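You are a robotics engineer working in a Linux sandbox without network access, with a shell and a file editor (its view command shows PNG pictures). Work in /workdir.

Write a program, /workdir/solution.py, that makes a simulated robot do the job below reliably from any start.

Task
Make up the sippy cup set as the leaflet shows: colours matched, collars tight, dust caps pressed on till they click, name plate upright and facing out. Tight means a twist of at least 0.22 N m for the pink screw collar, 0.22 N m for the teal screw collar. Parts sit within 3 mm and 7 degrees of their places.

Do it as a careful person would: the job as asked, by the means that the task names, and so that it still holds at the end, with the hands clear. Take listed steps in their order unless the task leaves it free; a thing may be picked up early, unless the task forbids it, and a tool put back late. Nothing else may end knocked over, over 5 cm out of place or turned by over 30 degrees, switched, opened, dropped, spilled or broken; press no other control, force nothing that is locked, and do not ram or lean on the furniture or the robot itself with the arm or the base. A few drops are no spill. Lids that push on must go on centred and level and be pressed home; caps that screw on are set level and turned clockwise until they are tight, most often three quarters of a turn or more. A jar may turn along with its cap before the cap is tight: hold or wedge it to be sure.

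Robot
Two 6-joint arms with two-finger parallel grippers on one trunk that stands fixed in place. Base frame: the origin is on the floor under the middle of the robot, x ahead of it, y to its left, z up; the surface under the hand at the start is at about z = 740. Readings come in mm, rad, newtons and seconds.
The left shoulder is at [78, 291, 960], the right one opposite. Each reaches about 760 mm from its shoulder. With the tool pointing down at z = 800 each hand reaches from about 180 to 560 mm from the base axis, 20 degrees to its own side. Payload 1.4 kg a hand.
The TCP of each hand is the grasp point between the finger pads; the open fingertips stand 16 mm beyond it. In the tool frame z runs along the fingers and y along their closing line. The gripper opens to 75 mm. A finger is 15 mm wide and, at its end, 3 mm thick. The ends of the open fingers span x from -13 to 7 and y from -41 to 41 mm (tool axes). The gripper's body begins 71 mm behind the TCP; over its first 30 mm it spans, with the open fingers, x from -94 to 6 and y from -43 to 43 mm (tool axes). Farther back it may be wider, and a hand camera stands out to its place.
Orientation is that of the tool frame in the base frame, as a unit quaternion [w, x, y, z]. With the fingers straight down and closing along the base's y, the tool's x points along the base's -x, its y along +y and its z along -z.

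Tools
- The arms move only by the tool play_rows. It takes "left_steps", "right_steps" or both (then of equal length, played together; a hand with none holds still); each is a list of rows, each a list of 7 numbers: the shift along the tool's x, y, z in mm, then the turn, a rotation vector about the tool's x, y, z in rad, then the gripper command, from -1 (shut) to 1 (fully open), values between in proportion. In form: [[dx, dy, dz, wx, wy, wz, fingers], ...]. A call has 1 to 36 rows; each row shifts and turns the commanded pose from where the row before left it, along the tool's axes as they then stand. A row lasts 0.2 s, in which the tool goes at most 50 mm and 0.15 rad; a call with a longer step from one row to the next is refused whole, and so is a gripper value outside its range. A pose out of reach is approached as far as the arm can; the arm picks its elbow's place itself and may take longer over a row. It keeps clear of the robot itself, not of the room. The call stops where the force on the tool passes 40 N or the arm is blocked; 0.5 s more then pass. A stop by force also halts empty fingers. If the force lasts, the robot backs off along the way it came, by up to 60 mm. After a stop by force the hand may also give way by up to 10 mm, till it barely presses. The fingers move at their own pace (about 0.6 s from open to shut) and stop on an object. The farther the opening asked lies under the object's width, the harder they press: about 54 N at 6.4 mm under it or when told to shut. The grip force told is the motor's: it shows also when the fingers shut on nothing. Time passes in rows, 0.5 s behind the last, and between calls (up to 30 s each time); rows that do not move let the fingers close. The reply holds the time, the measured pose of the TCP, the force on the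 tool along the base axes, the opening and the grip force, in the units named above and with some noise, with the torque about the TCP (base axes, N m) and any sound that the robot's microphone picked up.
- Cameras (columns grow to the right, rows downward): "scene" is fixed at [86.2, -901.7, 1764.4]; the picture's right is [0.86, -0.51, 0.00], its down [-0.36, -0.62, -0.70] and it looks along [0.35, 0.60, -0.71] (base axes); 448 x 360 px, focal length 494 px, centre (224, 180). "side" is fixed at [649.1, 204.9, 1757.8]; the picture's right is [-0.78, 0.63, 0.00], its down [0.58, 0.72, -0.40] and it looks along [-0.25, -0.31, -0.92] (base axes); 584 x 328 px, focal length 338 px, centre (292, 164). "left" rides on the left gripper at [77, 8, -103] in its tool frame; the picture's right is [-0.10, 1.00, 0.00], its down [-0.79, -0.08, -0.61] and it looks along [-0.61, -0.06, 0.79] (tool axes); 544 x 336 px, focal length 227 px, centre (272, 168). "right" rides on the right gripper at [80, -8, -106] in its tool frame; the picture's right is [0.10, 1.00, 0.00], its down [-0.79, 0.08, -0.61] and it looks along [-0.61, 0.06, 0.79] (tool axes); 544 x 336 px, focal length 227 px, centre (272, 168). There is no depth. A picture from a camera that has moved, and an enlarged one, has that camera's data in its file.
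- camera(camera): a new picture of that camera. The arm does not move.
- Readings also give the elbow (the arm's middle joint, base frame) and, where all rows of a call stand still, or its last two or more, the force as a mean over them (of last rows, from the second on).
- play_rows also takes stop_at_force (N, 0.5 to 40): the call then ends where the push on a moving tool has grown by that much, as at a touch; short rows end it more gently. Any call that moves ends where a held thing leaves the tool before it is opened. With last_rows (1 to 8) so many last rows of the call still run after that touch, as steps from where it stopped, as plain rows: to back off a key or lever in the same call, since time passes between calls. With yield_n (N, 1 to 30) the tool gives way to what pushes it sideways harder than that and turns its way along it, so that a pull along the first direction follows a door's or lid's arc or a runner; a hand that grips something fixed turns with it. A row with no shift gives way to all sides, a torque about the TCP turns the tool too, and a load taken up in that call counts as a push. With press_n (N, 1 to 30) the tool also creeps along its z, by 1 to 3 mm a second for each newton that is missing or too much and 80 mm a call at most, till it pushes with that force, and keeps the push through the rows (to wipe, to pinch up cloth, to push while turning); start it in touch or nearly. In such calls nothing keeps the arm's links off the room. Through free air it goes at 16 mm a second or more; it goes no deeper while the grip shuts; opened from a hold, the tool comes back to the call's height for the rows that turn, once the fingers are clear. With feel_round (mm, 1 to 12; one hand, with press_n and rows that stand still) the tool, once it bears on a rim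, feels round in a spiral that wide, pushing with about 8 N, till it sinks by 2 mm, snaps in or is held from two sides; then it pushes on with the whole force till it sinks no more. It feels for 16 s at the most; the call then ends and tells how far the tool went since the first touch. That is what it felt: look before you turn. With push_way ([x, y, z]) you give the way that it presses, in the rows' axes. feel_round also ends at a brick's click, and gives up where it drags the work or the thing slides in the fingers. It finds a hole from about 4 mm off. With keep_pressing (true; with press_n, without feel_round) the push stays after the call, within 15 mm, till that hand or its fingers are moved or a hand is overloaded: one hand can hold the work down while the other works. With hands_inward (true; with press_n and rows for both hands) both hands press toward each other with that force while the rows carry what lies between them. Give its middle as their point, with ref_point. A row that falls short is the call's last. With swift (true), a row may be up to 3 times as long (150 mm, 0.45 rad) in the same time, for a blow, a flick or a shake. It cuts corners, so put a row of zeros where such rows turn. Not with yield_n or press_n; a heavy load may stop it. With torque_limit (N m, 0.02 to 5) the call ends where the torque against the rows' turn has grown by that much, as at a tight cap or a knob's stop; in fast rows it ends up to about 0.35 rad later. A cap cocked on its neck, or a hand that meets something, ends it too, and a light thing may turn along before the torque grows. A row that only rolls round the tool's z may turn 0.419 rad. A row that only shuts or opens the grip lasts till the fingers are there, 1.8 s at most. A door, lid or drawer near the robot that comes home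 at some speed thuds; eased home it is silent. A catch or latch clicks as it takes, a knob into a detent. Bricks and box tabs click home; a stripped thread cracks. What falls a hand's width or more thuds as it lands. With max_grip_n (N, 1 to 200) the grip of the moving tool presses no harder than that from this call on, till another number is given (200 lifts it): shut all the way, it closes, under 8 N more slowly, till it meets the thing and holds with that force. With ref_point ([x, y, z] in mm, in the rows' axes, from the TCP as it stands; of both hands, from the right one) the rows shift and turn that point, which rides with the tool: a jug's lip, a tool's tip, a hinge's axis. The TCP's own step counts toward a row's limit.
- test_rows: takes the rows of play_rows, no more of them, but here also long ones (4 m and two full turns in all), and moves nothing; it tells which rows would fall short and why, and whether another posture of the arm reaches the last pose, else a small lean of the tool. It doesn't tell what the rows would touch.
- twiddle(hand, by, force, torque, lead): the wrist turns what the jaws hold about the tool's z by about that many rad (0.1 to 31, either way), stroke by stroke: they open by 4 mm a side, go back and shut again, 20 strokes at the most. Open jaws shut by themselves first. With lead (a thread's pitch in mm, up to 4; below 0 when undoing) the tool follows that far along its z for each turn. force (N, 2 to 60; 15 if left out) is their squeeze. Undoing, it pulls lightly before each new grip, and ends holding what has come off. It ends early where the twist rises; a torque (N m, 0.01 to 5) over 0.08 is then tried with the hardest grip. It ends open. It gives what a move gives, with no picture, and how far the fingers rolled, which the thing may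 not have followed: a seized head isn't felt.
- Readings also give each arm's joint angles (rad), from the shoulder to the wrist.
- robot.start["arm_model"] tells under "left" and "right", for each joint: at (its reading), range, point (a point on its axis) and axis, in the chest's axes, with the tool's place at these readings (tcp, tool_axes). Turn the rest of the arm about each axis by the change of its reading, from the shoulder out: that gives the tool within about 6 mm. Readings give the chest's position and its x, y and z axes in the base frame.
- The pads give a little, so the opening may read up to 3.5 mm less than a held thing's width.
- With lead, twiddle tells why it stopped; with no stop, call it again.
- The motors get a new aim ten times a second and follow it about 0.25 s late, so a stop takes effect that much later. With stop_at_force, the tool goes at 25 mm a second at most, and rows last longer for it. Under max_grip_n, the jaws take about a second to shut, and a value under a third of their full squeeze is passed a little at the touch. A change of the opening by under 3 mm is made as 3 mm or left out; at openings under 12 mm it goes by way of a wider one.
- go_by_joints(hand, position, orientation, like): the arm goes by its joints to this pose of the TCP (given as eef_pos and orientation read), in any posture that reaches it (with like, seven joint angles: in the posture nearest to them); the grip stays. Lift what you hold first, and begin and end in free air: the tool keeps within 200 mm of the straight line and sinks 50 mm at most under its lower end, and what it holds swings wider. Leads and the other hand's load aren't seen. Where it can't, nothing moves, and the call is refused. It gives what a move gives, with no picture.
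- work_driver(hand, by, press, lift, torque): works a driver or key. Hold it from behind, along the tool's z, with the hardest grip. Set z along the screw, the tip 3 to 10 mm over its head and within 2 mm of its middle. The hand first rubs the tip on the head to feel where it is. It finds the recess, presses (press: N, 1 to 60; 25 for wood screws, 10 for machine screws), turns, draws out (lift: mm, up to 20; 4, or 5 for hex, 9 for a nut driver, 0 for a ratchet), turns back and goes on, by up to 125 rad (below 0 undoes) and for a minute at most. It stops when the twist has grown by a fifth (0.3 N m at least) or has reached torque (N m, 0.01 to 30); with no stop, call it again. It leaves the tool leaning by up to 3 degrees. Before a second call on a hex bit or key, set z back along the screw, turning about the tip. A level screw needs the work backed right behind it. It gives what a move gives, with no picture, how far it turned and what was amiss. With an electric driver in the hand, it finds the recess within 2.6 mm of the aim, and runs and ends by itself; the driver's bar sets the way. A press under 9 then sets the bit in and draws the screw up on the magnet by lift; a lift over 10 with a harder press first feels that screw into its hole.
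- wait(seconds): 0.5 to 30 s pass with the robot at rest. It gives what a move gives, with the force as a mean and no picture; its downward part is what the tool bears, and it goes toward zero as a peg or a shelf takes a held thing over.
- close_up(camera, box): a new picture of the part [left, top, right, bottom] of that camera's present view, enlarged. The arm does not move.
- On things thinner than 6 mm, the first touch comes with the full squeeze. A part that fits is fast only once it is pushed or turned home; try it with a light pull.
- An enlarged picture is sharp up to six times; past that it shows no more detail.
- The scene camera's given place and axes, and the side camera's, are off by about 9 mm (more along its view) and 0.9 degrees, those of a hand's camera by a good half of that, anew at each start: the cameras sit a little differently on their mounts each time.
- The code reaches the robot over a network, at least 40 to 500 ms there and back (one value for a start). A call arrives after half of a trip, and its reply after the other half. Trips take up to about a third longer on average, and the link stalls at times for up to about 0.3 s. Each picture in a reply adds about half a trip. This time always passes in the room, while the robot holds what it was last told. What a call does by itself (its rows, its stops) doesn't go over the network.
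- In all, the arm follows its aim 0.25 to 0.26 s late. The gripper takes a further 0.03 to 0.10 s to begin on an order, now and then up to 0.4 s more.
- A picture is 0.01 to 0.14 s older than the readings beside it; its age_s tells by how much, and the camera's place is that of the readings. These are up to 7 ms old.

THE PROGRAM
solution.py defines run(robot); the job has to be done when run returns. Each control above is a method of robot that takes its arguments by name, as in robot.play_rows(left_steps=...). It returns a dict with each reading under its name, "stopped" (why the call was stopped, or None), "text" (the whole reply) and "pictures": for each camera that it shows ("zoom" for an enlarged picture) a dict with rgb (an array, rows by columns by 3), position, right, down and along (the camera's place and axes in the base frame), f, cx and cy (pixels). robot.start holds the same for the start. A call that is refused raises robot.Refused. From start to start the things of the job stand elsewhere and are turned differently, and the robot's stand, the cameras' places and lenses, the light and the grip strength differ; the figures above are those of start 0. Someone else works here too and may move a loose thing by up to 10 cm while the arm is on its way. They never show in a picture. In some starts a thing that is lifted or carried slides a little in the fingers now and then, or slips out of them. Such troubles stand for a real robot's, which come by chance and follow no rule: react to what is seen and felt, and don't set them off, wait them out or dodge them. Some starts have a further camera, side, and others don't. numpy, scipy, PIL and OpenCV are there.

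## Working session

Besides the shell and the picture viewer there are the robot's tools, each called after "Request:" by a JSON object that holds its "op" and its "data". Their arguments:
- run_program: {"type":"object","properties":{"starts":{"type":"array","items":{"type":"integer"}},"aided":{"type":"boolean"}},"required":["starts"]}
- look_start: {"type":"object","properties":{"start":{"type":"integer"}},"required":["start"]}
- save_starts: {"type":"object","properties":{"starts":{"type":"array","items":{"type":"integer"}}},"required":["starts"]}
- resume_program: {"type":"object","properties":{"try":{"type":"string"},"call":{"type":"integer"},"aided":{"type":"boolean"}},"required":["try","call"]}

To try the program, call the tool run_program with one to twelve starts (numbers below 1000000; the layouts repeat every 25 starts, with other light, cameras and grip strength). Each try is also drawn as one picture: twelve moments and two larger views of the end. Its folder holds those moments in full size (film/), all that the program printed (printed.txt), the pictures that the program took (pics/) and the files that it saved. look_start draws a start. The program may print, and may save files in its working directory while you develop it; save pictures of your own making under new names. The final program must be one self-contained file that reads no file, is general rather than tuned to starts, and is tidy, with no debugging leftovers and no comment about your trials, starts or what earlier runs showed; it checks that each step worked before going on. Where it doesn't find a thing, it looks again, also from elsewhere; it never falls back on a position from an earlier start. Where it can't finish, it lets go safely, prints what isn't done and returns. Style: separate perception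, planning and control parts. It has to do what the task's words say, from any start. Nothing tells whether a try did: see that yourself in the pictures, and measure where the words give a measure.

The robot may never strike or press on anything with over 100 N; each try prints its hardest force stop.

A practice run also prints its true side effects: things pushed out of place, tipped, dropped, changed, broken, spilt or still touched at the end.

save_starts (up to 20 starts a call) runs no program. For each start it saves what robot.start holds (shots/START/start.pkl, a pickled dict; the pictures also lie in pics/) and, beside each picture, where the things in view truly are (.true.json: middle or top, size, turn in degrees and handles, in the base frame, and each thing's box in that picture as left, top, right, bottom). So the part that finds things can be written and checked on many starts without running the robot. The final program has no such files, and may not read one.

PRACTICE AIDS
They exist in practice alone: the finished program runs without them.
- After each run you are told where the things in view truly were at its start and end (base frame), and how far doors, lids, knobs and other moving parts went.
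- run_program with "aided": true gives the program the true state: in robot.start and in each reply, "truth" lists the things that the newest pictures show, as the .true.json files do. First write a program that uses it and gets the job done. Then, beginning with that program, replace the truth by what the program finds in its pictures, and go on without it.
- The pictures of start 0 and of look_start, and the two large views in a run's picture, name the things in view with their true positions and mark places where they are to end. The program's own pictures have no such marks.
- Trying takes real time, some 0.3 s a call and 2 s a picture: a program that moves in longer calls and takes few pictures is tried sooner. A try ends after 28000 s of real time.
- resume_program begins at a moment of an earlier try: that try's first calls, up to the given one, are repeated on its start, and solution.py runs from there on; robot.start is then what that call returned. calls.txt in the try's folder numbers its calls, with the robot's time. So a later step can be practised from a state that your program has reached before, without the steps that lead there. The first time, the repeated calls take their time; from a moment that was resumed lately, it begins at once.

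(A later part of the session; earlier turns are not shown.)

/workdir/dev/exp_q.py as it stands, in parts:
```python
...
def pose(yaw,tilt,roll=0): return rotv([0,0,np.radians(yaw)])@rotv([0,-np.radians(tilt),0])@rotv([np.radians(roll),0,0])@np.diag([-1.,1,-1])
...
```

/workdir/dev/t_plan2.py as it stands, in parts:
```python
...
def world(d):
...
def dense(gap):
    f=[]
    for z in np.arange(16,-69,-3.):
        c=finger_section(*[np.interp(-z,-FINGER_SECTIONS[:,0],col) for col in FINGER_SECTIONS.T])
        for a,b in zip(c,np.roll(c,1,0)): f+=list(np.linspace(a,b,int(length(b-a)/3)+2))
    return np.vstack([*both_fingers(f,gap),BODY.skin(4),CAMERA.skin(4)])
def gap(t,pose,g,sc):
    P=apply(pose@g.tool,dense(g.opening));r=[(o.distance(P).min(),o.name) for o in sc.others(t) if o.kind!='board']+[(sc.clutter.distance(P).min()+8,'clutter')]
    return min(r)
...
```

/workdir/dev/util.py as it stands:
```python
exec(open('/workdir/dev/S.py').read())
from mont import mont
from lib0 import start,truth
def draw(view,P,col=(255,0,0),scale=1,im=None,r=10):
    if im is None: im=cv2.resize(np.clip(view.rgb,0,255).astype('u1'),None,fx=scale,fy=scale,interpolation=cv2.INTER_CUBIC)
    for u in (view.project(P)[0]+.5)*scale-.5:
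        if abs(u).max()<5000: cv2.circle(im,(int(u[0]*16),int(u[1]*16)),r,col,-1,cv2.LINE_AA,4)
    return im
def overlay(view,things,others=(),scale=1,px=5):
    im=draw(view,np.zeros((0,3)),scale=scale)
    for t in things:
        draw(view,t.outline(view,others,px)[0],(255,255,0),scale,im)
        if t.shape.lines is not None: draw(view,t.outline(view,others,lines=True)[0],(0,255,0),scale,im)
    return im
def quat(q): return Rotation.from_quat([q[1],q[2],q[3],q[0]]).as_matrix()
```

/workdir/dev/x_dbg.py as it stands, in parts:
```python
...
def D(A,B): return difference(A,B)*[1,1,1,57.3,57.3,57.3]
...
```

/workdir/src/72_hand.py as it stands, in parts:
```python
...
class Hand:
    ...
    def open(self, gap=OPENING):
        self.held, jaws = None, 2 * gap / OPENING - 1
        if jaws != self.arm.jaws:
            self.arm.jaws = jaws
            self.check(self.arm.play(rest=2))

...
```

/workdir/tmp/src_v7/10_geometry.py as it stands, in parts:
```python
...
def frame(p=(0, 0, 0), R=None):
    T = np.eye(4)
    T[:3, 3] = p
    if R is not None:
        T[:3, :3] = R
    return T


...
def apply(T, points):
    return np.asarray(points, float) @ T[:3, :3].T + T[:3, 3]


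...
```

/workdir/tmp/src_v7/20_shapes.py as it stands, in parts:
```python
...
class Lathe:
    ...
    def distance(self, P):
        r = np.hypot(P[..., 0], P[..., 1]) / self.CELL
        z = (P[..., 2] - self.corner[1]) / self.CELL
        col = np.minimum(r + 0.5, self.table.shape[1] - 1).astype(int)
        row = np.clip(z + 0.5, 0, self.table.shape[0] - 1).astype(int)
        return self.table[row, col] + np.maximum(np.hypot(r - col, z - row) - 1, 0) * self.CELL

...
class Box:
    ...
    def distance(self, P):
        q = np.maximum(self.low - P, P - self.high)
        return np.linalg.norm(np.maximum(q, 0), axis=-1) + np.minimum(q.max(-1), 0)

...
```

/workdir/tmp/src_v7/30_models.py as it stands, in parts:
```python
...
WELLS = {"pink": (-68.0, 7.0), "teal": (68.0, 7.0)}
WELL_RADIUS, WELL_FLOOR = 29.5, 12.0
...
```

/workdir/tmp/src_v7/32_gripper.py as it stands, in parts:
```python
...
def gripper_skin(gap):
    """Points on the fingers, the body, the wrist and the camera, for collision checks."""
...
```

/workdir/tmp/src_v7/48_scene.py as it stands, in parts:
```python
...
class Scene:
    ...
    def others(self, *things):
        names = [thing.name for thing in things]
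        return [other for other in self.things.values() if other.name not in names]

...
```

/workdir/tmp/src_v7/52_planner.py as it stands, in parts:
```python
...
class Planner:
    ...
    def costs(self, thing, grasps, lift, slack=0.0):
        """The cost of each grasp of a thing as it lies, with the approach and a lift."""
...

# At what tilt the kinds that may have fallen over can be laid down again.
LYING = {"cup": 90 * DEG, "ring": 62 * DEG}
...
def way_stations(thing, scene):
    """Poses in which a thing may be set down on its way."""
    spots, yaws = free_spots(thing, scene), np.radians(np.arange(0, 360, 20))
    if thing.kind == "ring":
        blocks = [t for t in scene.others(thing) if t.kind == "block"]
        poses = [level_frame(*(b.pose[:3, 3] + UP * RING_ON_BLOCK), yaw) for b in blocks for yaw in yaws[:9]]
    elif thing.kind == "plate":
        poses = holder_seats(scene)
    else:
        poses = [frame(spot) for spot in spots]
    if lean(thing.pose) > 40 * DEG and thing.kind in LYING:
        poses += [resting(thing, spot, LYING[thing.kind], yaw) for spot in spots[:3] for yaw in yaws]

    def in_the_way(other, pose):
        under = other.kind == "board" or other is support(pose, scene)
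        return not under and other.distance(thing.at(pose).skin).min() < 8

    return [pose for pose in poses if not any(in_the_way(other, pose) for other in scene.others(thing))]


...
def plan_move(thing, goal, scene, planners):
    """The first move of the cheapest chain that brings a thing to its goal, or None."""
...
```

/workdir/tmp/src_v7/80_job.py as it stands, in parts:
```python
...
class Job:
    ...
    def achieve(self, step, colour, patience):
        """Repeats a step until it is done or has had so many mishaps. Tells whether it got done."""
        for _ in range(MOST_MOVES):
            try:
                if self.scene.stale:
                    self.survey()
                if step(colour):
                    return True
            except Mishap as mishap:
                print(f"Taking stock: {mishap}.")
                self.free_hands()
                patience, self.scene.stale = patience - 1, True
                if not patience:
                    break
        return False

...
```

```bash
cd /workdir; python3 tmp/e1.py && grep -n "ramp" src/10_geometry.py; cat dev/build.py; python3 dev/build.py 99 >/dev/null; cp solution.py tmp/sol_final_try.py; (dev/py t_plan2.py 0 027 > tmp/p0.txt 2>&1 &) ; dev/py t_plan2.py 1 027 > tmp/p1.txt 2>&1; sleep 20; cat tmp/p0.txt tmp/p1.txt
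```

```text
import glob,sys
def source(upto=99,extra=()):
    fs=[f for f in sorted(glob.glob('/workdir/src/*.py')) if int(f.split('/')[-1][:2])<=upto]
    return '\n\n\n'.join(open(f).read().strip('\n') for f in fs+list(extra))+'\n'
if __name__=='__main__':
    upto=int(sys.argv[1]) if len(sys.argv)>1 else 99
    s=source(upto,sys.argv[2:]); compile(s,'solution.py','exec'); open('/workdir/solution.py','w').write(s); print(len(s.split('\n')),'lines')
150 m13 | prin r28~block 1 7 T39
153 m12 | T103 c6 T36
155 m13 | T94 c7 T66
157 m14 T34
152 m14 T39
154 m14 T29
156 m12 T26
158 m12 T17
160 m13 T32
164 m13 | tcup r-42~teal ring 1 T53
```

```bash
cd /workdir; grep -n "def ramp" -A4 src/*.py; cat dev/S.py | head -5; sleep 30; cat tmp/p0.txt; cat src/20_shapes.py
```

```text
src/40_vision.py:5:def ramp(value, low, high):
src/40_vision.py-6-    return np.clip((value - low) / (high - low), 0, 1)
src/40_vision.py-7-
src/40_vision.py-8-
src/40_vision.py-9-def white_balance(rgb):
# loads all src modules into this namespace (for offline work)
import glob as _g
for _f in sorted(_g.glob('/workdir/src/*.py')): exec(compile(open(_f).read(),_f,'exec'))
import pickle,time,sys,json,os
np.set_printoptions(precision=2,suppress=True,linewidth=200)
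150 m13 | prin r28~block 1 7 T39
153 m12 | T103 c6 T36
155 m13 | T94 c7 T66
157 m14 T34
159 m14 T50
161 m13 T29
# ======================================================================
# Shapes. Each solid gives its signed distance and the edges an eye sees.
# ======================================================================

def stroke(a, b, spacing, margin=0.0):
    """Points and tangents along the line from a to b."""
    a, b = np.asarray(a, float), np.asarray(b, float)
    span = length(b - a)
    n = max(1, int(round((span - 2 * margin) / spacing)))
    along = margin + (np.arange(n) + 0.5) / n * (span - 2 * margin)
    way = (b - a) / span
    return a + along[:, None] * way, np.tile(way, (n, 1))


def circle(centre, radius, spacing):
    n = max(8, int(2 * np.pi * radius / spacing))
    a = (np.arange(n) + 0.5) * 2 * np.pi / n
    out = np.c_[np.cos(a), np.sin(a), np.zeros(n)]
    return np.asarray(centre) + radius * out, np.cross(UP, out)


def joined(strokes):
    if not strokes:
        return np.zeros((0, 3)), np.zeros((0, 3))
    return np.vstack([s[0] for s in strokes]), np.vstack([s[1] for s in strokes])


class Lathe:
    """A solid of revolution about z. The profile (r, z) runs anticlockwise."""

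    CELL = 0.25
    CREASE = 50 * DEG

    def __init__(self, profile):
        self.profile = np.array(profile, float)
        step = np.roll(self.profile, -1, 0) - self.profile
        self.normals = unit(np.c_[step[:, 1], -step[:, 0]])
        self.corner = np.array([0.0, self.profile[:, 1].min() - 2])
        cols, rows = ((self.profile.max(0) + 2 - self.corner) / self.CELL).astype(int)
        solid = np.zeros((rows, cols), np.uint8)
        cv2.fillPoly(solid, [np.round((self.profile - self.corner) / self.CELL * 16).astype(np.int32)], 1, shift=4)
        self.table = (ndimage.distance_transform_edt(1 - solid) - ndimage.distance_transform_edt(solid)) * self.CELL

    def distance(self, P):
        r = np.hypot(P[..., 0], P[..., 1]) / self.CELL
        z = (P[..., 2] - self.corner[1]) / self.CELL
        col = np.minimum(r + 0.5, self.table.shape[1] - 1).astype(int)
        row = np.clip(z + 0.5, 0, self.table.shape[0] - 1).astype(int)
        return self.table[row, col] + np.maximum(np.hypot(r - col, z - row) - 1, 0) * self.CELL

    def edges(self, eye, spacing):
        strokes = []
        reach, bearing = np.hypot(eye[0], eye[1]) + 1e-9, np.arctan2(eye[1], eye[0])
        for i, (r, z) in enumerate(self.profile):
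            before, after = self.normals[i - 1], self.normals[i]
            r2, z2 = self.profile[(i + 1) % len(self.profile)]
            bend = np.arctan2(before[0] * after[1] - before[1] * after[0], before @ after)
            if r > 0 and bend > 0:
                P, T = circle((0, 0, z), r, spacing)
                outward = P[:, :2] @ eye[:2] / r - r
                faces = [n[0] * outward + n[1] * (eye[2] - z) > 0 for n in (before, after)]
                seen = faces[0] | faces[1] if bend > self.CREASE else faces[0] ^ faces[1]
                strokes.append((P[seen], T[seen]))
            if after[0] > 0.05:
                cosine = (r + after[1] / after[0] * (z - eye[2])) / reach
                if abs(cosine) < 1 and np.hypot(r2 - r, z2 - z) > 0.4 * spacing:
                    for a in bearing + np.arccos(cosine) * np.array([-1, 1]):
                        c, s = np.cos(a), np.sin(a)
                        strokes.append(stroke((r * c, r * s, z), (r2 * c, r2 * s, z2), spacing))
        return joined(strokes)

    def skin(self, spacing):
        rings = [stroke(np.r_[a, 0], np.r_[b, 0], spacing)[0]
                 for a, b in zip(self.profile, np.roll(self.profile, -1, 0)) if a[0] + b[0] > 0]
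        return np.vstack([circle((0, 0, z), r, spacing)[0] for r, z, _ in np.vstack(rings)])


class Box:
    """A block from corner low to corner high."""

    def __init__(self, low, high):
        self.low, self.high = np.array(low, float), np.array(high, float)

    def distance(self, P):
        q = np.maximum(self.low - P, P - self.high)
        return np.linalg.norm(np.maximum(q, 0), axis=-1) + np.minimum(q.max(-1), 0)

    def hides(self, P, eye, depth):
        way = eye - P + 1e-9
        a, b = (self.low + depth - P) / way, (self.high - depth - P) / way
        return np.maximum(np.minimum(a, b).max(1), 0) < np.minimum(np.maximum(a, b).min(1), 1)

    def edges(self, eye, spacing):
        strokes = []
        ends, facing = (self.low, self.high), (eye < self.low, eye > self.high)
        for k, s, t in itertools.product(range(3), (0, 1), (0, 1)):
            i, j = (k + 1) % 3, (k + 2) % 3
            if facing[s][i] or facing[t][j]:
                a, b = self.low.copy(), self.high.copy()
                a[i] = b[i] = ends[s][i]
                a[j] = b[j] = ends[t][j]
                strokes.append(stroke(a, b, spacing, min(1.0, (b[k] - a[k]) / 4)))
        return joined(strokes)

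    def skin(self, spacing):
        axes = [np.linspace(a, b, int((b - a) / spacing) + 2) for a, b in zip(self.low, self.high)]
        P = np.stack(np.meshgrid(*axes), -1).reshape(-1, 3)
        return P[self.distance(P) > -0.01]


class Tube:
    """A round bar along a polyline."""

    def __init__(self, path, radius):
        self.path, self.radius = np.array(path, float), radius

    def distance(self, P):
        best = np.full(P.shape[:-1], np.inf)
        for a, b in zip(self.path, self.path[1:]):
            t = np.clip((P - a) @ (b - a) / ((b - a) @ (b - a)), 0, 1)
            best = np.minimum(best, np.linalg.norm(P - a - t[..., None] * (b - a), axis=-1))
        return best - self.radius

    def spine(self, spacing):
        return joined([stroke(a, b, spacing) for a, b in zip(self.path, self.path[1:])])

    def edges(self, eye, spacing):
        P, T = self.spine(spacing)
        side = unit(np.cross(T, eye - P)) * self.radius
        return np.vstack([P + side, P - side]), np.vstack([T, T])

    def skin(self, spacing):
        P, T = self.spine(spacing)
        u = unit(np.cross(T, [0.01, 1, 0.02])) * self.radius
        return np.vstack([P + u, P - u, P + np.cross(T, u), P - np.cross(T, u)])


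class Shape:
    """Solids in one frame, with further edges (functions of the spacing) and thin lines drawn on them."""

    def __init__(self, *solids, marks=(), lines=None):
        self.solids, self.marks, self.lines = solids, marks, lines
        self.skin = np.vstack([s.skin(5.0) for s in solids])
        self.sparse = self.skin[np.random.default_rng(0).permutation(len(self.skin))[:120]]
        self.middle = (self.skin.min(0) + self.skin.max(0)) / 2
        self.radius = np.linalg.norm(self.skin - self.middle, axis=1).max() + 1

    def distance(self, P):
        return np.min([s.distance(P) for s in self.solids], axis=0)

    def hides(self, P, eye, depth=0.35):
        """Which points have this shape between them and the eye."""
        if all(isinstance(s, Box) for s in self.solids):
            return np.any([s.hides(P, eye, depth) for s in self.solids], axis=0)
        way = unit(eye - P)
        nearest = np.einsum("ij,ij->i", self.middle - P, way)
        half = self.radius ** 2 - np.sum((P + nearest[:, None] * way - self.middle) ** 2, axis=1)
        half = np.sqrt(np.maximum(half, 0))
        first, last = np.maximum(nearest - half, 0.8), nearest + half
        hidden = np.zeros(len(P), bool)
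        cut = last > first
        if cut.any():
            t = first[cut, None] + (last - first)[cut, None] * np.linspace(0, 1, 36) ** 1.5
            hidden[cut] = self.distance(P[cut, None] + t[..., None] * way[cut, None]).min(1) < -depth
        return hidden

    def edges(self, eye, spacing):
        P, T = joined([s.edges(eye, spacing) for s in self.solids] + [m(spacing) for m in self.marks])
        seen = ~self.hides(P, eye)
        return P[seen], T[seen]
```

```bash
cd /workdir; cat > dev/t_p3.py <<'EOF'
from t_plan2 import *
n,sc,PL=world(G.glob('/workdir/runs/027*start164')[0])
S=sc.things['stand'].pose;t=sc.things['teal cup'];g=S@frame((*WELLS['teal'],WELL_FLOOR))
for i in range(4):
    m=plan_move(t,g,sc,PL)
    T=t.pose@m.grasp.tool;D=dense(m.grasp.opening);Sk=gripper_skin(m.grasp.opening)
    print(m.side,m.grasp.family,m.final,'to',m.pose[:3,3], 'cost',PL[m.side].costs(t,[m.grasp],25))
    for o in sc.others(t):
        d=o.distance(apply(T,D));d2=o.distance(apply(T,Sk))
        if d.min()<15 and o.kind!='board': print('  ',o.name,round(d.min(),1),D[d.argmin()],'sparse',round(d2.min(),1),Sk[d2.argmin()])
    t.pose=m.pose
    if m.final: break
print(len(Sk))
EOF
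dev/py t_p3.py
```

```text
left (9, 104, 0, 0) False to [533.78 186.09 777.89] cost [15.95]
right (52, -42, 0, 0) True to [ 540.44 -324.7   761.08] cost [12.31]
   block 2 7.9 [  7.    49.39 -26.  ] sparse 7.9 [  7.   49.8 -27. ]
   teal ring 0.8 [  7.    51.83 -32.  ] sparse 2.2 [  7.   49.8 -27. ]
   pink collar 5.0 [ 98.    12.92 -90.  ] sparse 6.4 [ 98.   8. -90.]
452
```

```bash
cd /workdir; cat > dev/t_p3.py <<'EOF'
from t_plan2 import *
import t_plan2
src=open('/workdir/src/52_planner.py').read()
for ns in [int(a) for a in sys.argv[1].split(',')]:
  exec(src.replace('spots[:3]','spots[:%d]'%ns).split('# At what tilt')[1].split('\n',1)[1],globals())
  for d in ['027*start164','027*start159','025*start134','025*start139']:
    n,sc,PL=world(G.glob('/workdir/runs/'+d)[0]);t0=time.time()
    S=sc.things['stand'].pose;t=sc.things['teal cup'];g=S@frame((*WELLS['teal'],WELL_FLOOR));o=''
    for i in range(4):
        m=plan_move(t,g,sc,PL)
        o+=' | %s %s %s c%.1f %s'%(m.side[0],m.grasp.family[:3],m.pose[:3,3].round(),PL[m.side].costs(t,[m.grasp],25)[0],'%.0f %s'%gap(t,t.pose,m.grasp,sc))
        t.pose=m.pose
        if m.final: break
    print(ns,n,o,'T%.0f'%(time.time()-t0),flush=True)
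EOF
dev/py t_p3.py 3,5 > tmp/a.txt 2>&1 & dev/py t_p3.py 7 > tmp/b.txt 2>&1; wait; cat tmp/a.txt tmp/b.txt
```

```text
3 164  | l (9, 104, 0) [534. 186. 778.] c16.0 20 pink cap | r (52, -42, 0) [ 540. -325.  761.] c12.3 1 teal ring T28
3 159  | l (9, 125, 0) [505. -20. 778.] c25.6 12 pink cup | r (52, 63, 10) [ 552. -333.  761.] c5.8 8 teal collar T22
3 134  | l (9, 125, 0) [515.   1. 778.] c23.1 20 pink cup | r (52, 63, 0) [ 559. -332.  761.] c6.6 14 teal collar T26
3 139  | l (9, 104, 0) [530. 226. 778.] c15.0 14 pink cap | r (52, -42, 0) [ 535. -335.  761.] c13.2 3 block 2 T25
5 164  | l (9, 104, 0) [534. 186. 778.] c16.0 20 pink cap | r (52, -42, 0) [ 540. -325.  761.] c12.3 1 teal ring T35
5 159  | l (9, 125, 0) [505. -20. 778.] c25.6 12 pink cup | r (52, 63, 10) [ 552. -333.  761.] c5.8 8 teal collar T29
5 134  | l (9, 125, 0) [515.   1. 778.] c23.1 20 pink cup | r (52, 63, 0) [ 559. -332.  761.] c6.6 14 teal collar T31
5 139  | l (9, 104, 0) [530. 226. 778.] c15.0 14 pink cap | r (52, -42, 0) [ 535. -335.  761.] c13.2 3 block 2 T36
7 164  | l (9, 104, 0) [534. 186. 778.] c16.0 20 pink cap | r (52, -42, 0) [ 540. -325.  761.] c12.3 1 teal ring T37
7 159  | l (9, 125, 0) [505. -20. 778.] c25.6 12 pink cup | r (52, 63, 10) [ 552. -333.  761.] c5.8 8 teal collar T32
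7 134  | l (9, 125, 0) [515.   1. 778.] c23.1 20 pink cup | r (52, 63, 0) [ 559. -332.  761.] c6.6 14 teal collar T38
7 139  | l (9, 104, 0) [530. 226. 778.] c15.0 14 pink cap | r (52, -42, 0) [ 535. -335.  761.] c13.2 3 block 2 T35
```

```bash
cd /workdir; for d in runs/02[2-7]*; do grep -H "Taking stock" $d/printed.txt | sed 's/runs.//; s/.printed.txt//; s/Taking stock: //' ; done | awk -F: '{a[$1]=a[$1] "|" $2} END{for(k in a) print k, substr(a[k],1,260)}' | sort; ls runs | grep -c "^02[2-7]"
```

```text
022_start0 |the teal cup is not where it should be.
022_start1 |the right arm was stopped
022_start7 |the plate lies differently.|the fingers missed the plate.|the fingers missed the plate.|the plate lies differently.|the fingers missed the plate.|the right arm falls short.|the right arm falls short.|the right arm falls short.|the right arm falls short.|the r
022_start8 |the right arm has no free way.|the plate lies differently.|the right arm has no free way.|the right arm has no free way.|the right arm has no free way.
025_start127 |the pink cup is not where it should be.|no hand can bring the pink cup to its place.|no hand can bring the pink cup to its place.|no hand can bring the pink cup to its place.|no hand can bring the pink cup to its place.|no hand can bring the pink cup to its p
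025_start128 |the pink spout is not where it should be.|the pink cap did not click.|the pink cap did not click.|the pink cap did not click.|the pink cap did not click.|the pink cap did not click.|the pink cap did not click.
025_start129 |the teal ring has swung round in the fingers.
025_start130 |the teal cup is not where it should be.|the pink cup is not where it should be.|the right arm falls short.|the right arm falls short.|the right arm falls short.|the right arm falls short.|the right arm falls short.|the right arm falls short.|the right arm fal
025_start131 |something has been moved.|the right arm falls short.|the right arm falls short.|the right arm falls short.|the right arm falls short.|the right arm falls short.|the right arm falls short.|the right arm falls short.|the right arm falls short.|the right arm fal
025_start133 |something has been moved.|the stand is not where it should be.|the fingers missed the plate.|the fingers missed the plate.|the fingers missed the plate.|something has been moved.|the fingers missed the plate.|the teal cap did not click.|the pink cap did not c
025_start134 |something has been moved.|the pink ring is not where it should be.
025_start135 |the pink spout is not where it should be.|no hand can bring the plate to its place.|no hand can bring the plate to its place.|no hand can bring the plate to its place.|the fingers missed the plate.|the fingers missed the plate.|the plate is not where it shoul
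025_start137 |the pink ring is not where it should be.
026_start138 |the pink ring lies differently.|the pink ring lies differently.|the pink ring lies differently.|the pink ring lies differently.|the pink ring lies differently.
026_start140 |no hand can bring the plate to its place.
026_start142 |the plate will not go home.|the plate will not go home.|the plate will not go home.
026_start144 |the teal cap cannot be set down as it is held.
026_start145 |something has been moved.
026_start147 |the pink spout is not where it should be.|the teal ring lies differently.
026_start148 |the pink spout is not where it should be.|the left arm stopped short.|the pink spout is not where it should be.|the pink collar is not where it should be.
026_start149 |something has been moved.|something has been moved.|the pink ring is not where it should be.|something has been moved.
027_start152 |the teal cap lies differently.
027_start157 |the pink collar is not where it should be.
027_start159 |the right arm stopped short.|the right arm stopped short.|the right arm stopped short.|the right arm stopped short.|the right arm stopped short.|something has been moved.
027_start164 |the pink ring slipped out of the fingers.
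43grep: runs/024_start9/printed.txt: No such file or directory
```

```bash
cd /workdir; (dev/py t_plan2.py 0 025,026 > tmp/p0.txt 2>&1 &) ; timeout 570 dev/py t_plan2.py 1 025,026 > tmp/p1.txt 2>&1; sleep 5; cat tmp/p0.txt tmp/p1.txt
```

```text
127 m14 T39
129 m14 T30
131 m12 T30
133 m12 T18
135 m13 T34
137 m13 T19
138 m14 T29
141 m12 T31
143 m12 T22
145 m14 T34
147 m12 T28
149 m13 | trin r35~block 2 5 T39
128 m12 | T103 c6 T38
130 m13 | T94 c7 T72
132 m14 T37
134 m14 T53
136 m14 T30
139 m13 | tcup r-42~block 2 3 T56
140 m12 T35
142 m13 T28
144 m14 T33
146 m13 | T103 c7 T44
148 m12 T16
151 m13 T40
```

```bash
cd /workdir; cat src/00_head.py src/10_geometry.py src/15_linkage.py src/30_models.py src/47_tracking.py
```

```text
"""Makes up the sippy cup set as its leaflet shows."""

import collections
import contextlib
import copy
import functools
import itertools
import re

import cv2
import numpy as np
from scipy import linalg, ndimage
from scipy.spatial.transform import Rotation
# ======================================================================
# Geometry. Lengths are mm, angles rad, poses 4x4 matrices.
# ======================================================================

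UP = np.array([0.0, 0.0, 1.0])
DEG = np.pi / 180


def unit(v):
    v = np.asarray(v, float)
    return v / (np.linalg.norm(v, axis=-1, keepdims=True) + 1e-12)


def length(v):
    return float(np.linalg.norm(v))


def wrap(angle, period=2 * np.pi):
    return (angle + period / 2) % period - period / 2


def rot(vector):
    return cv2.Rodrigues(np.array(vector, float))[0]


def rotvec(R):
    return Rotation.from_matrix(R).as_rotvec()


def rot_between(a, b):
    """The smallest rotation that takes direction a to direction b."""
    a, b = unit(a), unit(b)
    axis = np.cross(a, b)
    if length(axis) < 1e-6 and a @ b < 0:
        axis = np.cross(a, [0.6, 0.8, 0.01]) * 1e-9
    return rot(axis / (length(axis) + 1e-30) * np.arctan2(length(axis), a @ b))


def angle_between(a, b):
    return float(np.arccos(np.clip(unit(a) @ unit(b), -1, 1)))


def frame(p=(0, 0, 0), R=None):
    T = np.eye(4)
    T[:3, 3] = p
    if R is not None:
        T[:3, :3] = R
    return T


def level_frame(x, y, z, yaw=0.0):
    return frame((x, y, z), rot(UP * yaw))


def inv(T):
    return frame(-T[:3, :3].T @ T[:3, 3], T[:3, :3].T)


def apply(T, points):
    return np.asarray(points, float) @ T[:3, :3].T + T[:3, 3]


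def shifted(T, shift):
    return frame(T[:3, 3] + shift, T[:3, :3])


def turned(T, vector, about=None):
    """T turned by a rotation vector of the outer frame, about a point (its own origin by default)."""
    about = T[:3, 3] if about is None else np.asarray(about, float)
    R = rot(vector)
    return frame(about + R @ (T[:3, 3] - about), R @ T[:3, :3])


def nudged(T, step):
    """T shifted by step[:3] and turned by step[3:], both in the outer frame."""
    return shifted(turned(T, step[3:]), step[:3])


def difference(A, B):
    """The step that nudges B into A."""
    return np.r_[A[:3, 3] - B[:3, 3], rotvec(A[:3, :3] @ B[:3, :3].T)]


def heading(T):
    return float(np.arctan2(T[1, 0], T[0, 0]))


def lean(T):
    return angle_between(T[:3, 2], UP)


def between(A, B, share):
    return nudged(A, share * difference(B, A))


def lever(arm):
    """What a small step of a body is at a point that lies arm away from its origin."""
    A = np.eye(6)
    A[:3, 3:] = np.cross(np.eye(3), arm).T
    return A


def pointing(position, yaw, tilt):
    """A tool pose with the fingers down, tilted outward and then yawed."""
    return frame(position, rot(UP * yaw) @ rot([0, -tilt, 0]) @ np.diag([-1.0, 1.0, -1.0]))
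# ======================================================================
# Kinematics of one arm: a yaw, three pitches, a sideways tilt and a roll.
# ======================================================================

JOINTS = [0, 1, 3, 4, 5, 6]


def signed_angle(a, b, axis):
    return np.arctan2(np.sum(np.cross(a, b) * axis, -1), np.sum(a * b, -1))


class Linkage:
    """Forward and inverse kinematics, for many poses at once.

    Where the arm truly has its tool at a pose, its motors read base_offset @ pose @ tool_offset.
    """

    def __init__(self, model, chest):
        self.rest = np.array(model["at"])[JOINTS]
        self.low, self.high = np.array(model["range"])[JOINTS].T
        self.points = apply(chest, model["point"])[JOINTS]
        self.axes = unit(np.array(model["axis"])[JOINTS] @ chest[:3, :3].T)
        self.tool = chest @ frame(model["tcp"], Rotation.from_matrix(np.transpose(model["tool_axes"])).as_matrix())
        self.base, self.base_offset, self.tool_offset = self.points[0], np.eye(4), np.eye(4)
        wrist = self.points[5] + self.axes[5] * ((self.points[4] - self.points[5]) @ self.axes[5])
        self.wrist = apply(inv(self.tool), wrist)
        out = np.cross(self.axes[1], UP)
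        self.bearing = np.arctan2(out[1], out[0])
        flat = [self.in_plane(p - self.base, out) for p in (*self.points[1:4], wrist)]
        self.shoulder, (self.upper, self.fore, self.hand) = flat[0], np.diff(flat)
        self.low[2] = self.rest[2] - np.angle(self.fore / self.upper)
        z = self.tool[:3, 2]
        self.sense = np.sign(np.sum(self.axes * [UP, *self.axes[1:4], np.cross(self.axes[1], z), z], 1))
        self.wrist_rest = np.zeros(3)
        self.wrist_rest = self.wrist_angles(self.tool[None], out[None])[0]

    @staticmethod
    def in_plane(v, out):
        """A vector in the arm's upright plane as a complex number, so that pitching multiplies it."""
        return v[..., 2] + 1j * np.sum(v * out, -1)

    def wrist_angles(self, T, out):
        across, z = np.cross(UP, out), T[:, :3, 2]
        hinge = unit(np.cross(across, z))
        angles = np.c_[np.angle(self.in_plane(hinge, out)), signed_angle(across, z, hinge),
                       signed_angle(hinge, T[:, :3, 1], z)]
        return wrap(angles - self.wrist_rest)

    def inverse(self, T):
        """Joint angles for poses (n, 4, 4); a pose out of reach gets an elbow beyond its limit."""
        T = self.base_offset @ T @ self.tool_offset
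        wrist = T[:, :3, :3] @ self.wrist + T[:, :3, 3] - self.base
        out = unit(wrist * [1, 1, 0])
        pitch, tilt, roll = self.wrist_angles(T, out).T
        span = self.in_plane(wrist, out) - self.hand * np.exp(1j * pitch) - self.shoulder
        a, b = abs(self.upper), abs(self.fore)
        cosine = (abs(span) ** 2 - a * a - b * b) / (2 * a * b)
        bend = np.arccos(np.clip(cosine, -1, 1))
        elbow = bend - np.angle(self.fore / self.upper)
        shoulder = np.angle(span / (a + b * np.exp(1j * bend)) / self.upper)
        yaw = np.arctan2(out[:, 1], out[:, 0]) - self.bearing
        q = wrap(self.rest + self.sense * np.c_[yaw, shoulder, elbow, pitch - shoulder - elbow, tilt, roll])
        q[:, 2] -= np.maximum(cosine - 1, 0)
        return q

    def room(self, q):
        """How far joint angles stay inside their limits (rad); a nearly straight elbow counts as one."""
        gaps = np.minimum(q - self.low - [0, 0, 0.33, 0, 0.3, 0], self.high - q - [0, 0, 0, 0, 0.3, 0])
        return gaps.min(-1)

    def links(self, q):
        """How each of the six links has moved from its rest, for joint angles (n, 6)."""
        moved, links = inv(self.base_offset), []
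        for angle, axis, point in zip((q - self.rest).T, self.axes, self.points):
            T = np.tile(np.eye(4), (len(q), 1, 1))
            T[:, :3, :3] = Rotation.from_rotvec(angle[:, None] * axis).as_matrix()
            T[:, :3, 3] = point - T[:, :3, :3] @ point
            moved = moved @ T
            links.append(moved)
        return links

    def forward(self, q):
        return self.links(q)[-1] @ self.tool @ inv(self.tool_offset)
# ======================================================================
# The things of the job, each in its own frame with z up from its foot.
# ======================================================================

TABLE_Z = 740.0
BOARD_SIZE = (740.0, 220.0, 9.0)
BOARD_Z = TABLE_Z + BOARD_SIZE[2]
GRID = 20.0
HOLDER_AT, HOLDER_SIZE = np.array([270.0, -70.0, 0.0]), np.array([106.0, 22.0, 14.0])
STAND_SIZE = (250.0, 105.0, 26.0)
WELLS = {"pink": (-68.0, 7.0), "teal": (68.0, 7.0)}
WELL_RADIUS, WELL_FLOOR = 29.5, 12.0
SLOT_Y, SLOT_HALF, SLOT_FLOOR = -40.0, (45.5, 1.9), 12.0
SLOT_DEPTH = STAND_SIZE[2] - SLOT_FLOOR
PLATE_SIZE = (90.0, 3.0, 46.0)
CUP_SHOULDER, CUP_RIM = 86.0, 110.0
RING_ON_BLOCK = 3.0
# What each part goes on, and how high its foot then sits over the foot of that.
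SEATS = {"ring": ("cup", 40.5), "spout": ("cup", 104.3), "collar": ("cup", 105.5), "cap": ("collar", 16.0)}
COLLAR_DOWN, THREAD_PITCH = 100.0, 3.7
CAP_HEIGHT = 34.0
ROUND = ("cup", "spout", "collar", "cap")


def cuboid(size, foot=(0, 0, 0)):
    return Box(foot + np.multiply(size, (-0.5, -0.5, 0)), foot + np.multiply(size, (0.5, 0.5, 1)))


def stand_marks(spacing):
    top = STAND_SIZE[2]
    x, y = SLOT_HALF
    wells = [circle((wx, wy, top), WELL_RADIUS, spacing) for wx, wy in WELLS.values()]
    sides = [stroke((-x, SLOT_Y + s * y, top), (x, SLOT_Y + s * y, top), spacing) for s in (-1, 1)]
    ends = [stroke((s * x, SLOT_Y - y, top), (s * x, SLOT_Y + y, top), spacing) for s in (-1, 1)]
    return joined(wells + sides + ends)


def grid_lines():
    """The middle of every side of the board's squares."""
    x, y = (int(s / 2 / GRID) * GRID for s in BOARD_SIZE[:2])
    return joined([stroke((-x, v, 0), (x, v, 0), GRID) for v in np.arange(-y, y + 1, GRID)]
                  + [stroke((v, -y, 0), (v, y, 0), GRID) for v in np.arange(-x, x + 1, GRID)])


HANDLE = np.array([(27, 0, 50), (41, 0, 50), (48.5, 0, 46.5), (52.5, 0, 37), (52.5, 0, 23), (44, 0, 2.5)])

SHAPES = {
    "board": Shape(cuboid(BOARD_SIZE, (0, 0, -BOARD_SIZE[2])), cuboid(HOLDER_SIZE, HOLDER_AT), lines=grid_lines()),
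    "stand": Shape(cuboid(STAND_SIZE), marks=[stand_marks]),
    "block": Shape(Lathe([(0, 0), (27, 0), (27, 49), (21, 49), (21, 54), (0, 54)])),
    "cup": Shape(Lathe([(0, 0), (27, 0), (29, 3), (29, 84.8), (28, 86), (22.2, 86), (22.2, 110), (19.5, 110),
                        (19.5, 80), (0, 80)])),
    "ring": Shape(Lathe([(23.6, 46), (29, 46), (29, 54), (23.6, 54)]), Tube(HANDLE, 4), Tube(HANDLE * [-1, 1, 1], 4)),
    "spout": Shape(Lathe([(0, 0), (17.5, 0), (17.5, 5.7), (22.2, 5.7), (22.2, 8.7), (11.5, 8.7), (11.5, 23.4),
                          (5.6, 34.4), (5.1, 35.7), (0, 35.7)])),
    "collar": Shape(Lathe([(23, 0), (28, 0), (28, 15), (27, 16), (20.4, 16), (20.4, 21), (12.6, 21), (12.6, 13),
                           (23, 13)])),
    "cap": Shape(Lathe([(22, 0), (24, 0), (23.9, 23.3), (22.3, 27.6), (19.5, 30.4), (10, 33.4), (0, 34), (0, 32),
                        (19, 28), (22, 23)])),
    "plate": Shape(cuboid(PLATE_SIZE)),
}
# ======================================================================
# Perception: following a thing whose pose is roughly known.
# ======================================================================

def compass(count):
    return circle((0, 0, 0), 1.0, 2 * np.pi / (count + 0.5))[0]


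# Steps that a thing may have made unseen: pushed aside, caught askew on its seat, spun round, swung in the fingers.
PUSHED = [np.r_[way * mm, 0, 0, 0] for way in compass(8) for mm in (9, 18)]
PUSHED += [np.r_[0, 0, 0, UP * degrees * DEG] for degrees in (-8, 8)]
ASKEW = [np.r_[0, 0, mm, way * degrees * DEG] for way in compass(8) for mm, degrees in ((4, 12), (9, 25), (18, 12))]
ASKEW += [np.r_[0, 0, mm, 0, 0, 0] for mm in (0, 8, 16, 24)] + PUSHED[:-2:4]
SPUN = [np.r_[0, 0, 0, UP * degrees * DEG] for degrees in range(-90, 90, 10)]
SWUNG = [np.r_[0, 0, mm, 0, degrees * DEG, 0] for mm in (0, 7) for degrees in (0, -12, 12, -25, 25, -40, 40)]
SWUNG += [np.r_[0, 0, 0, degrees * DEG, 0, 0] for degrees in (-12, 12)]


def askew(thing):
    """The steps by which a part may be caught askew on its seat. The plate can only be so in its own plane."""
    if thing.kind != "plate":
        return ASKEW
    along, across = level_frame(0, 0, 0, heading(thing.pose))[:3, :2].T
    return [np.r_[along * mm + UP * lift, across * degrees * DEG]
            for mm in (-8, 0, 8) for lift, degrees in ((0, 0), (7, -9), (7, 9), (14, 0))]


def searched(thing, steps, doubt, views, others):
    """Fits a thing that may have made any of these steps. Gives the best fit's quality and the thing."""
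    starts = [thing.at(thing.after(step)) for step in steps]
    rough = sorted((best_step(start, draws(doubt, 400), views, others, 2.5) for start in starts), key=lambda r: -r[0])
    return max((settled(thing.at(pose), doubt, views, others) for _, pose in rough[:4]), key=lambda r: r[0])


def spun(ring, views, others):
    """The pose of a ring that may have spun on its cup: that in which most of its edges are found and fewest missed."""
    def score(yaw):
        outlines = [(view, *ring.at(ring.pose @ level_frame(0, 0, 0, yaw)).outline(view, others)) for view in views]
        return sum(edge_scores(view, P, T, P[None], 2.0 * (view.f / 230) ** 0.5)[0] - len(P) / 2
                   for view, P, T in outlines if len(P)) - abs(yaw)

    return ring.pose @ level_frame(0, 0, 0, max(np.radians(np.arange(-90, 90, 3)), key=score))


def clearly_better(quality, than):
    return quality > max(1.15 * than + 0.02, BELIEVABLE)


def track_held(held, view, mount, others):
    """The quality of a held thing's fit and its pose in the tool frame."""
    tool = view.pose @ inv(mount)
    others = [other.at(inv(tool) @ other.pose) for other in others]
    view, trial = copy.copy(view), held.at(held.pose, held.doubt)
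    view.pose, trial.pivot = mount, apply(inv(held.pose), PAD_MIDDLE)
    quality = Fit([view], [trial], others).run(2.5).quality(trial)
    # The plate is seen edge on, so that many far poses fit it about as well as the true one.
    if held.kind != "plate" or quality < 0.35:
        far_quality, far = searched(trial, SWUNG, spread((4, 1, 4), (3, 6, 3)), [view], others)
        if clearly_better(far_quality, quality):
            return far_quality, far.pose
    return quality, trial.pose


def track(thing, steps, views, ground, others, camera_doubt):
    """Fits a thing near its known pose or after one of these steps, and the camera to it and the things of the ground.

    Gives the fit's quality and what doubt is left about the camera.
    """
    offset = lever(thing.middle - views[0].eye)
    doubt = thing.doubt + offset @ camera_doubt @ offset.T
    trial, expected = thing.at(thing.pose, doubt), thing.hub
    trial.pose = best_step(trial, draws(doubt, 600), views[:1], others, 1.5)[1]
    quality = Fit(views[:1], [trial], others).run(2.5).quality(trial)
    if steps and quality < PLAIN_FIT:
        free = np.linalg.pinv(steps, 1e-5) @ steps
        far_quality, far = searched(thing, steps, doubt + free @ spread(2.5, 5) @ free, views[:1], others)
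        if clearly_better(far_quality, quality):
            quality, trial, expected = far_quality, far, nudged(expected, free @ difference(far.hub, expected))
    if quality < 0.7 * BELIEVABLE:
        return quality, camera_doubt
    trial.doubt = thing.doubt
    fit = Fit(views, [trial, *ground], [trial, *others], 4 * camera_doubt, priors={trial.name: expected}).run(1.5)
    thing.pose = trial.pose
    return quality, fit.doubt()


def has_strayed(thing, view, others):
    """Whether a view plainly shows that a thing is no longer where it was."""
    if length(thing.middle - view.eye) > 400 or len(thing.outline(view, others)[0]) < 25:
        return False
    trial = thing.at(thing.pose, spread(2, 2))
    return Fit([view], [trial], others).run(4).quality(trial) < 0.9 * BELIEVABLE


def sits(thing, pose):
    """Whether a thing is at a pose, as nearly as a look can tell. The plate's slot holds it lengthwise."""
    miss = apply(inv(pose), thing.pose[:3, 3]) * (0.4 if thing.kind == "plate" else 1, 1, 1)
    return length(miss) < 3.5 and angle_between(thing.pose[:3, 2], pose[:3, 2]) < 9 * DEG
```

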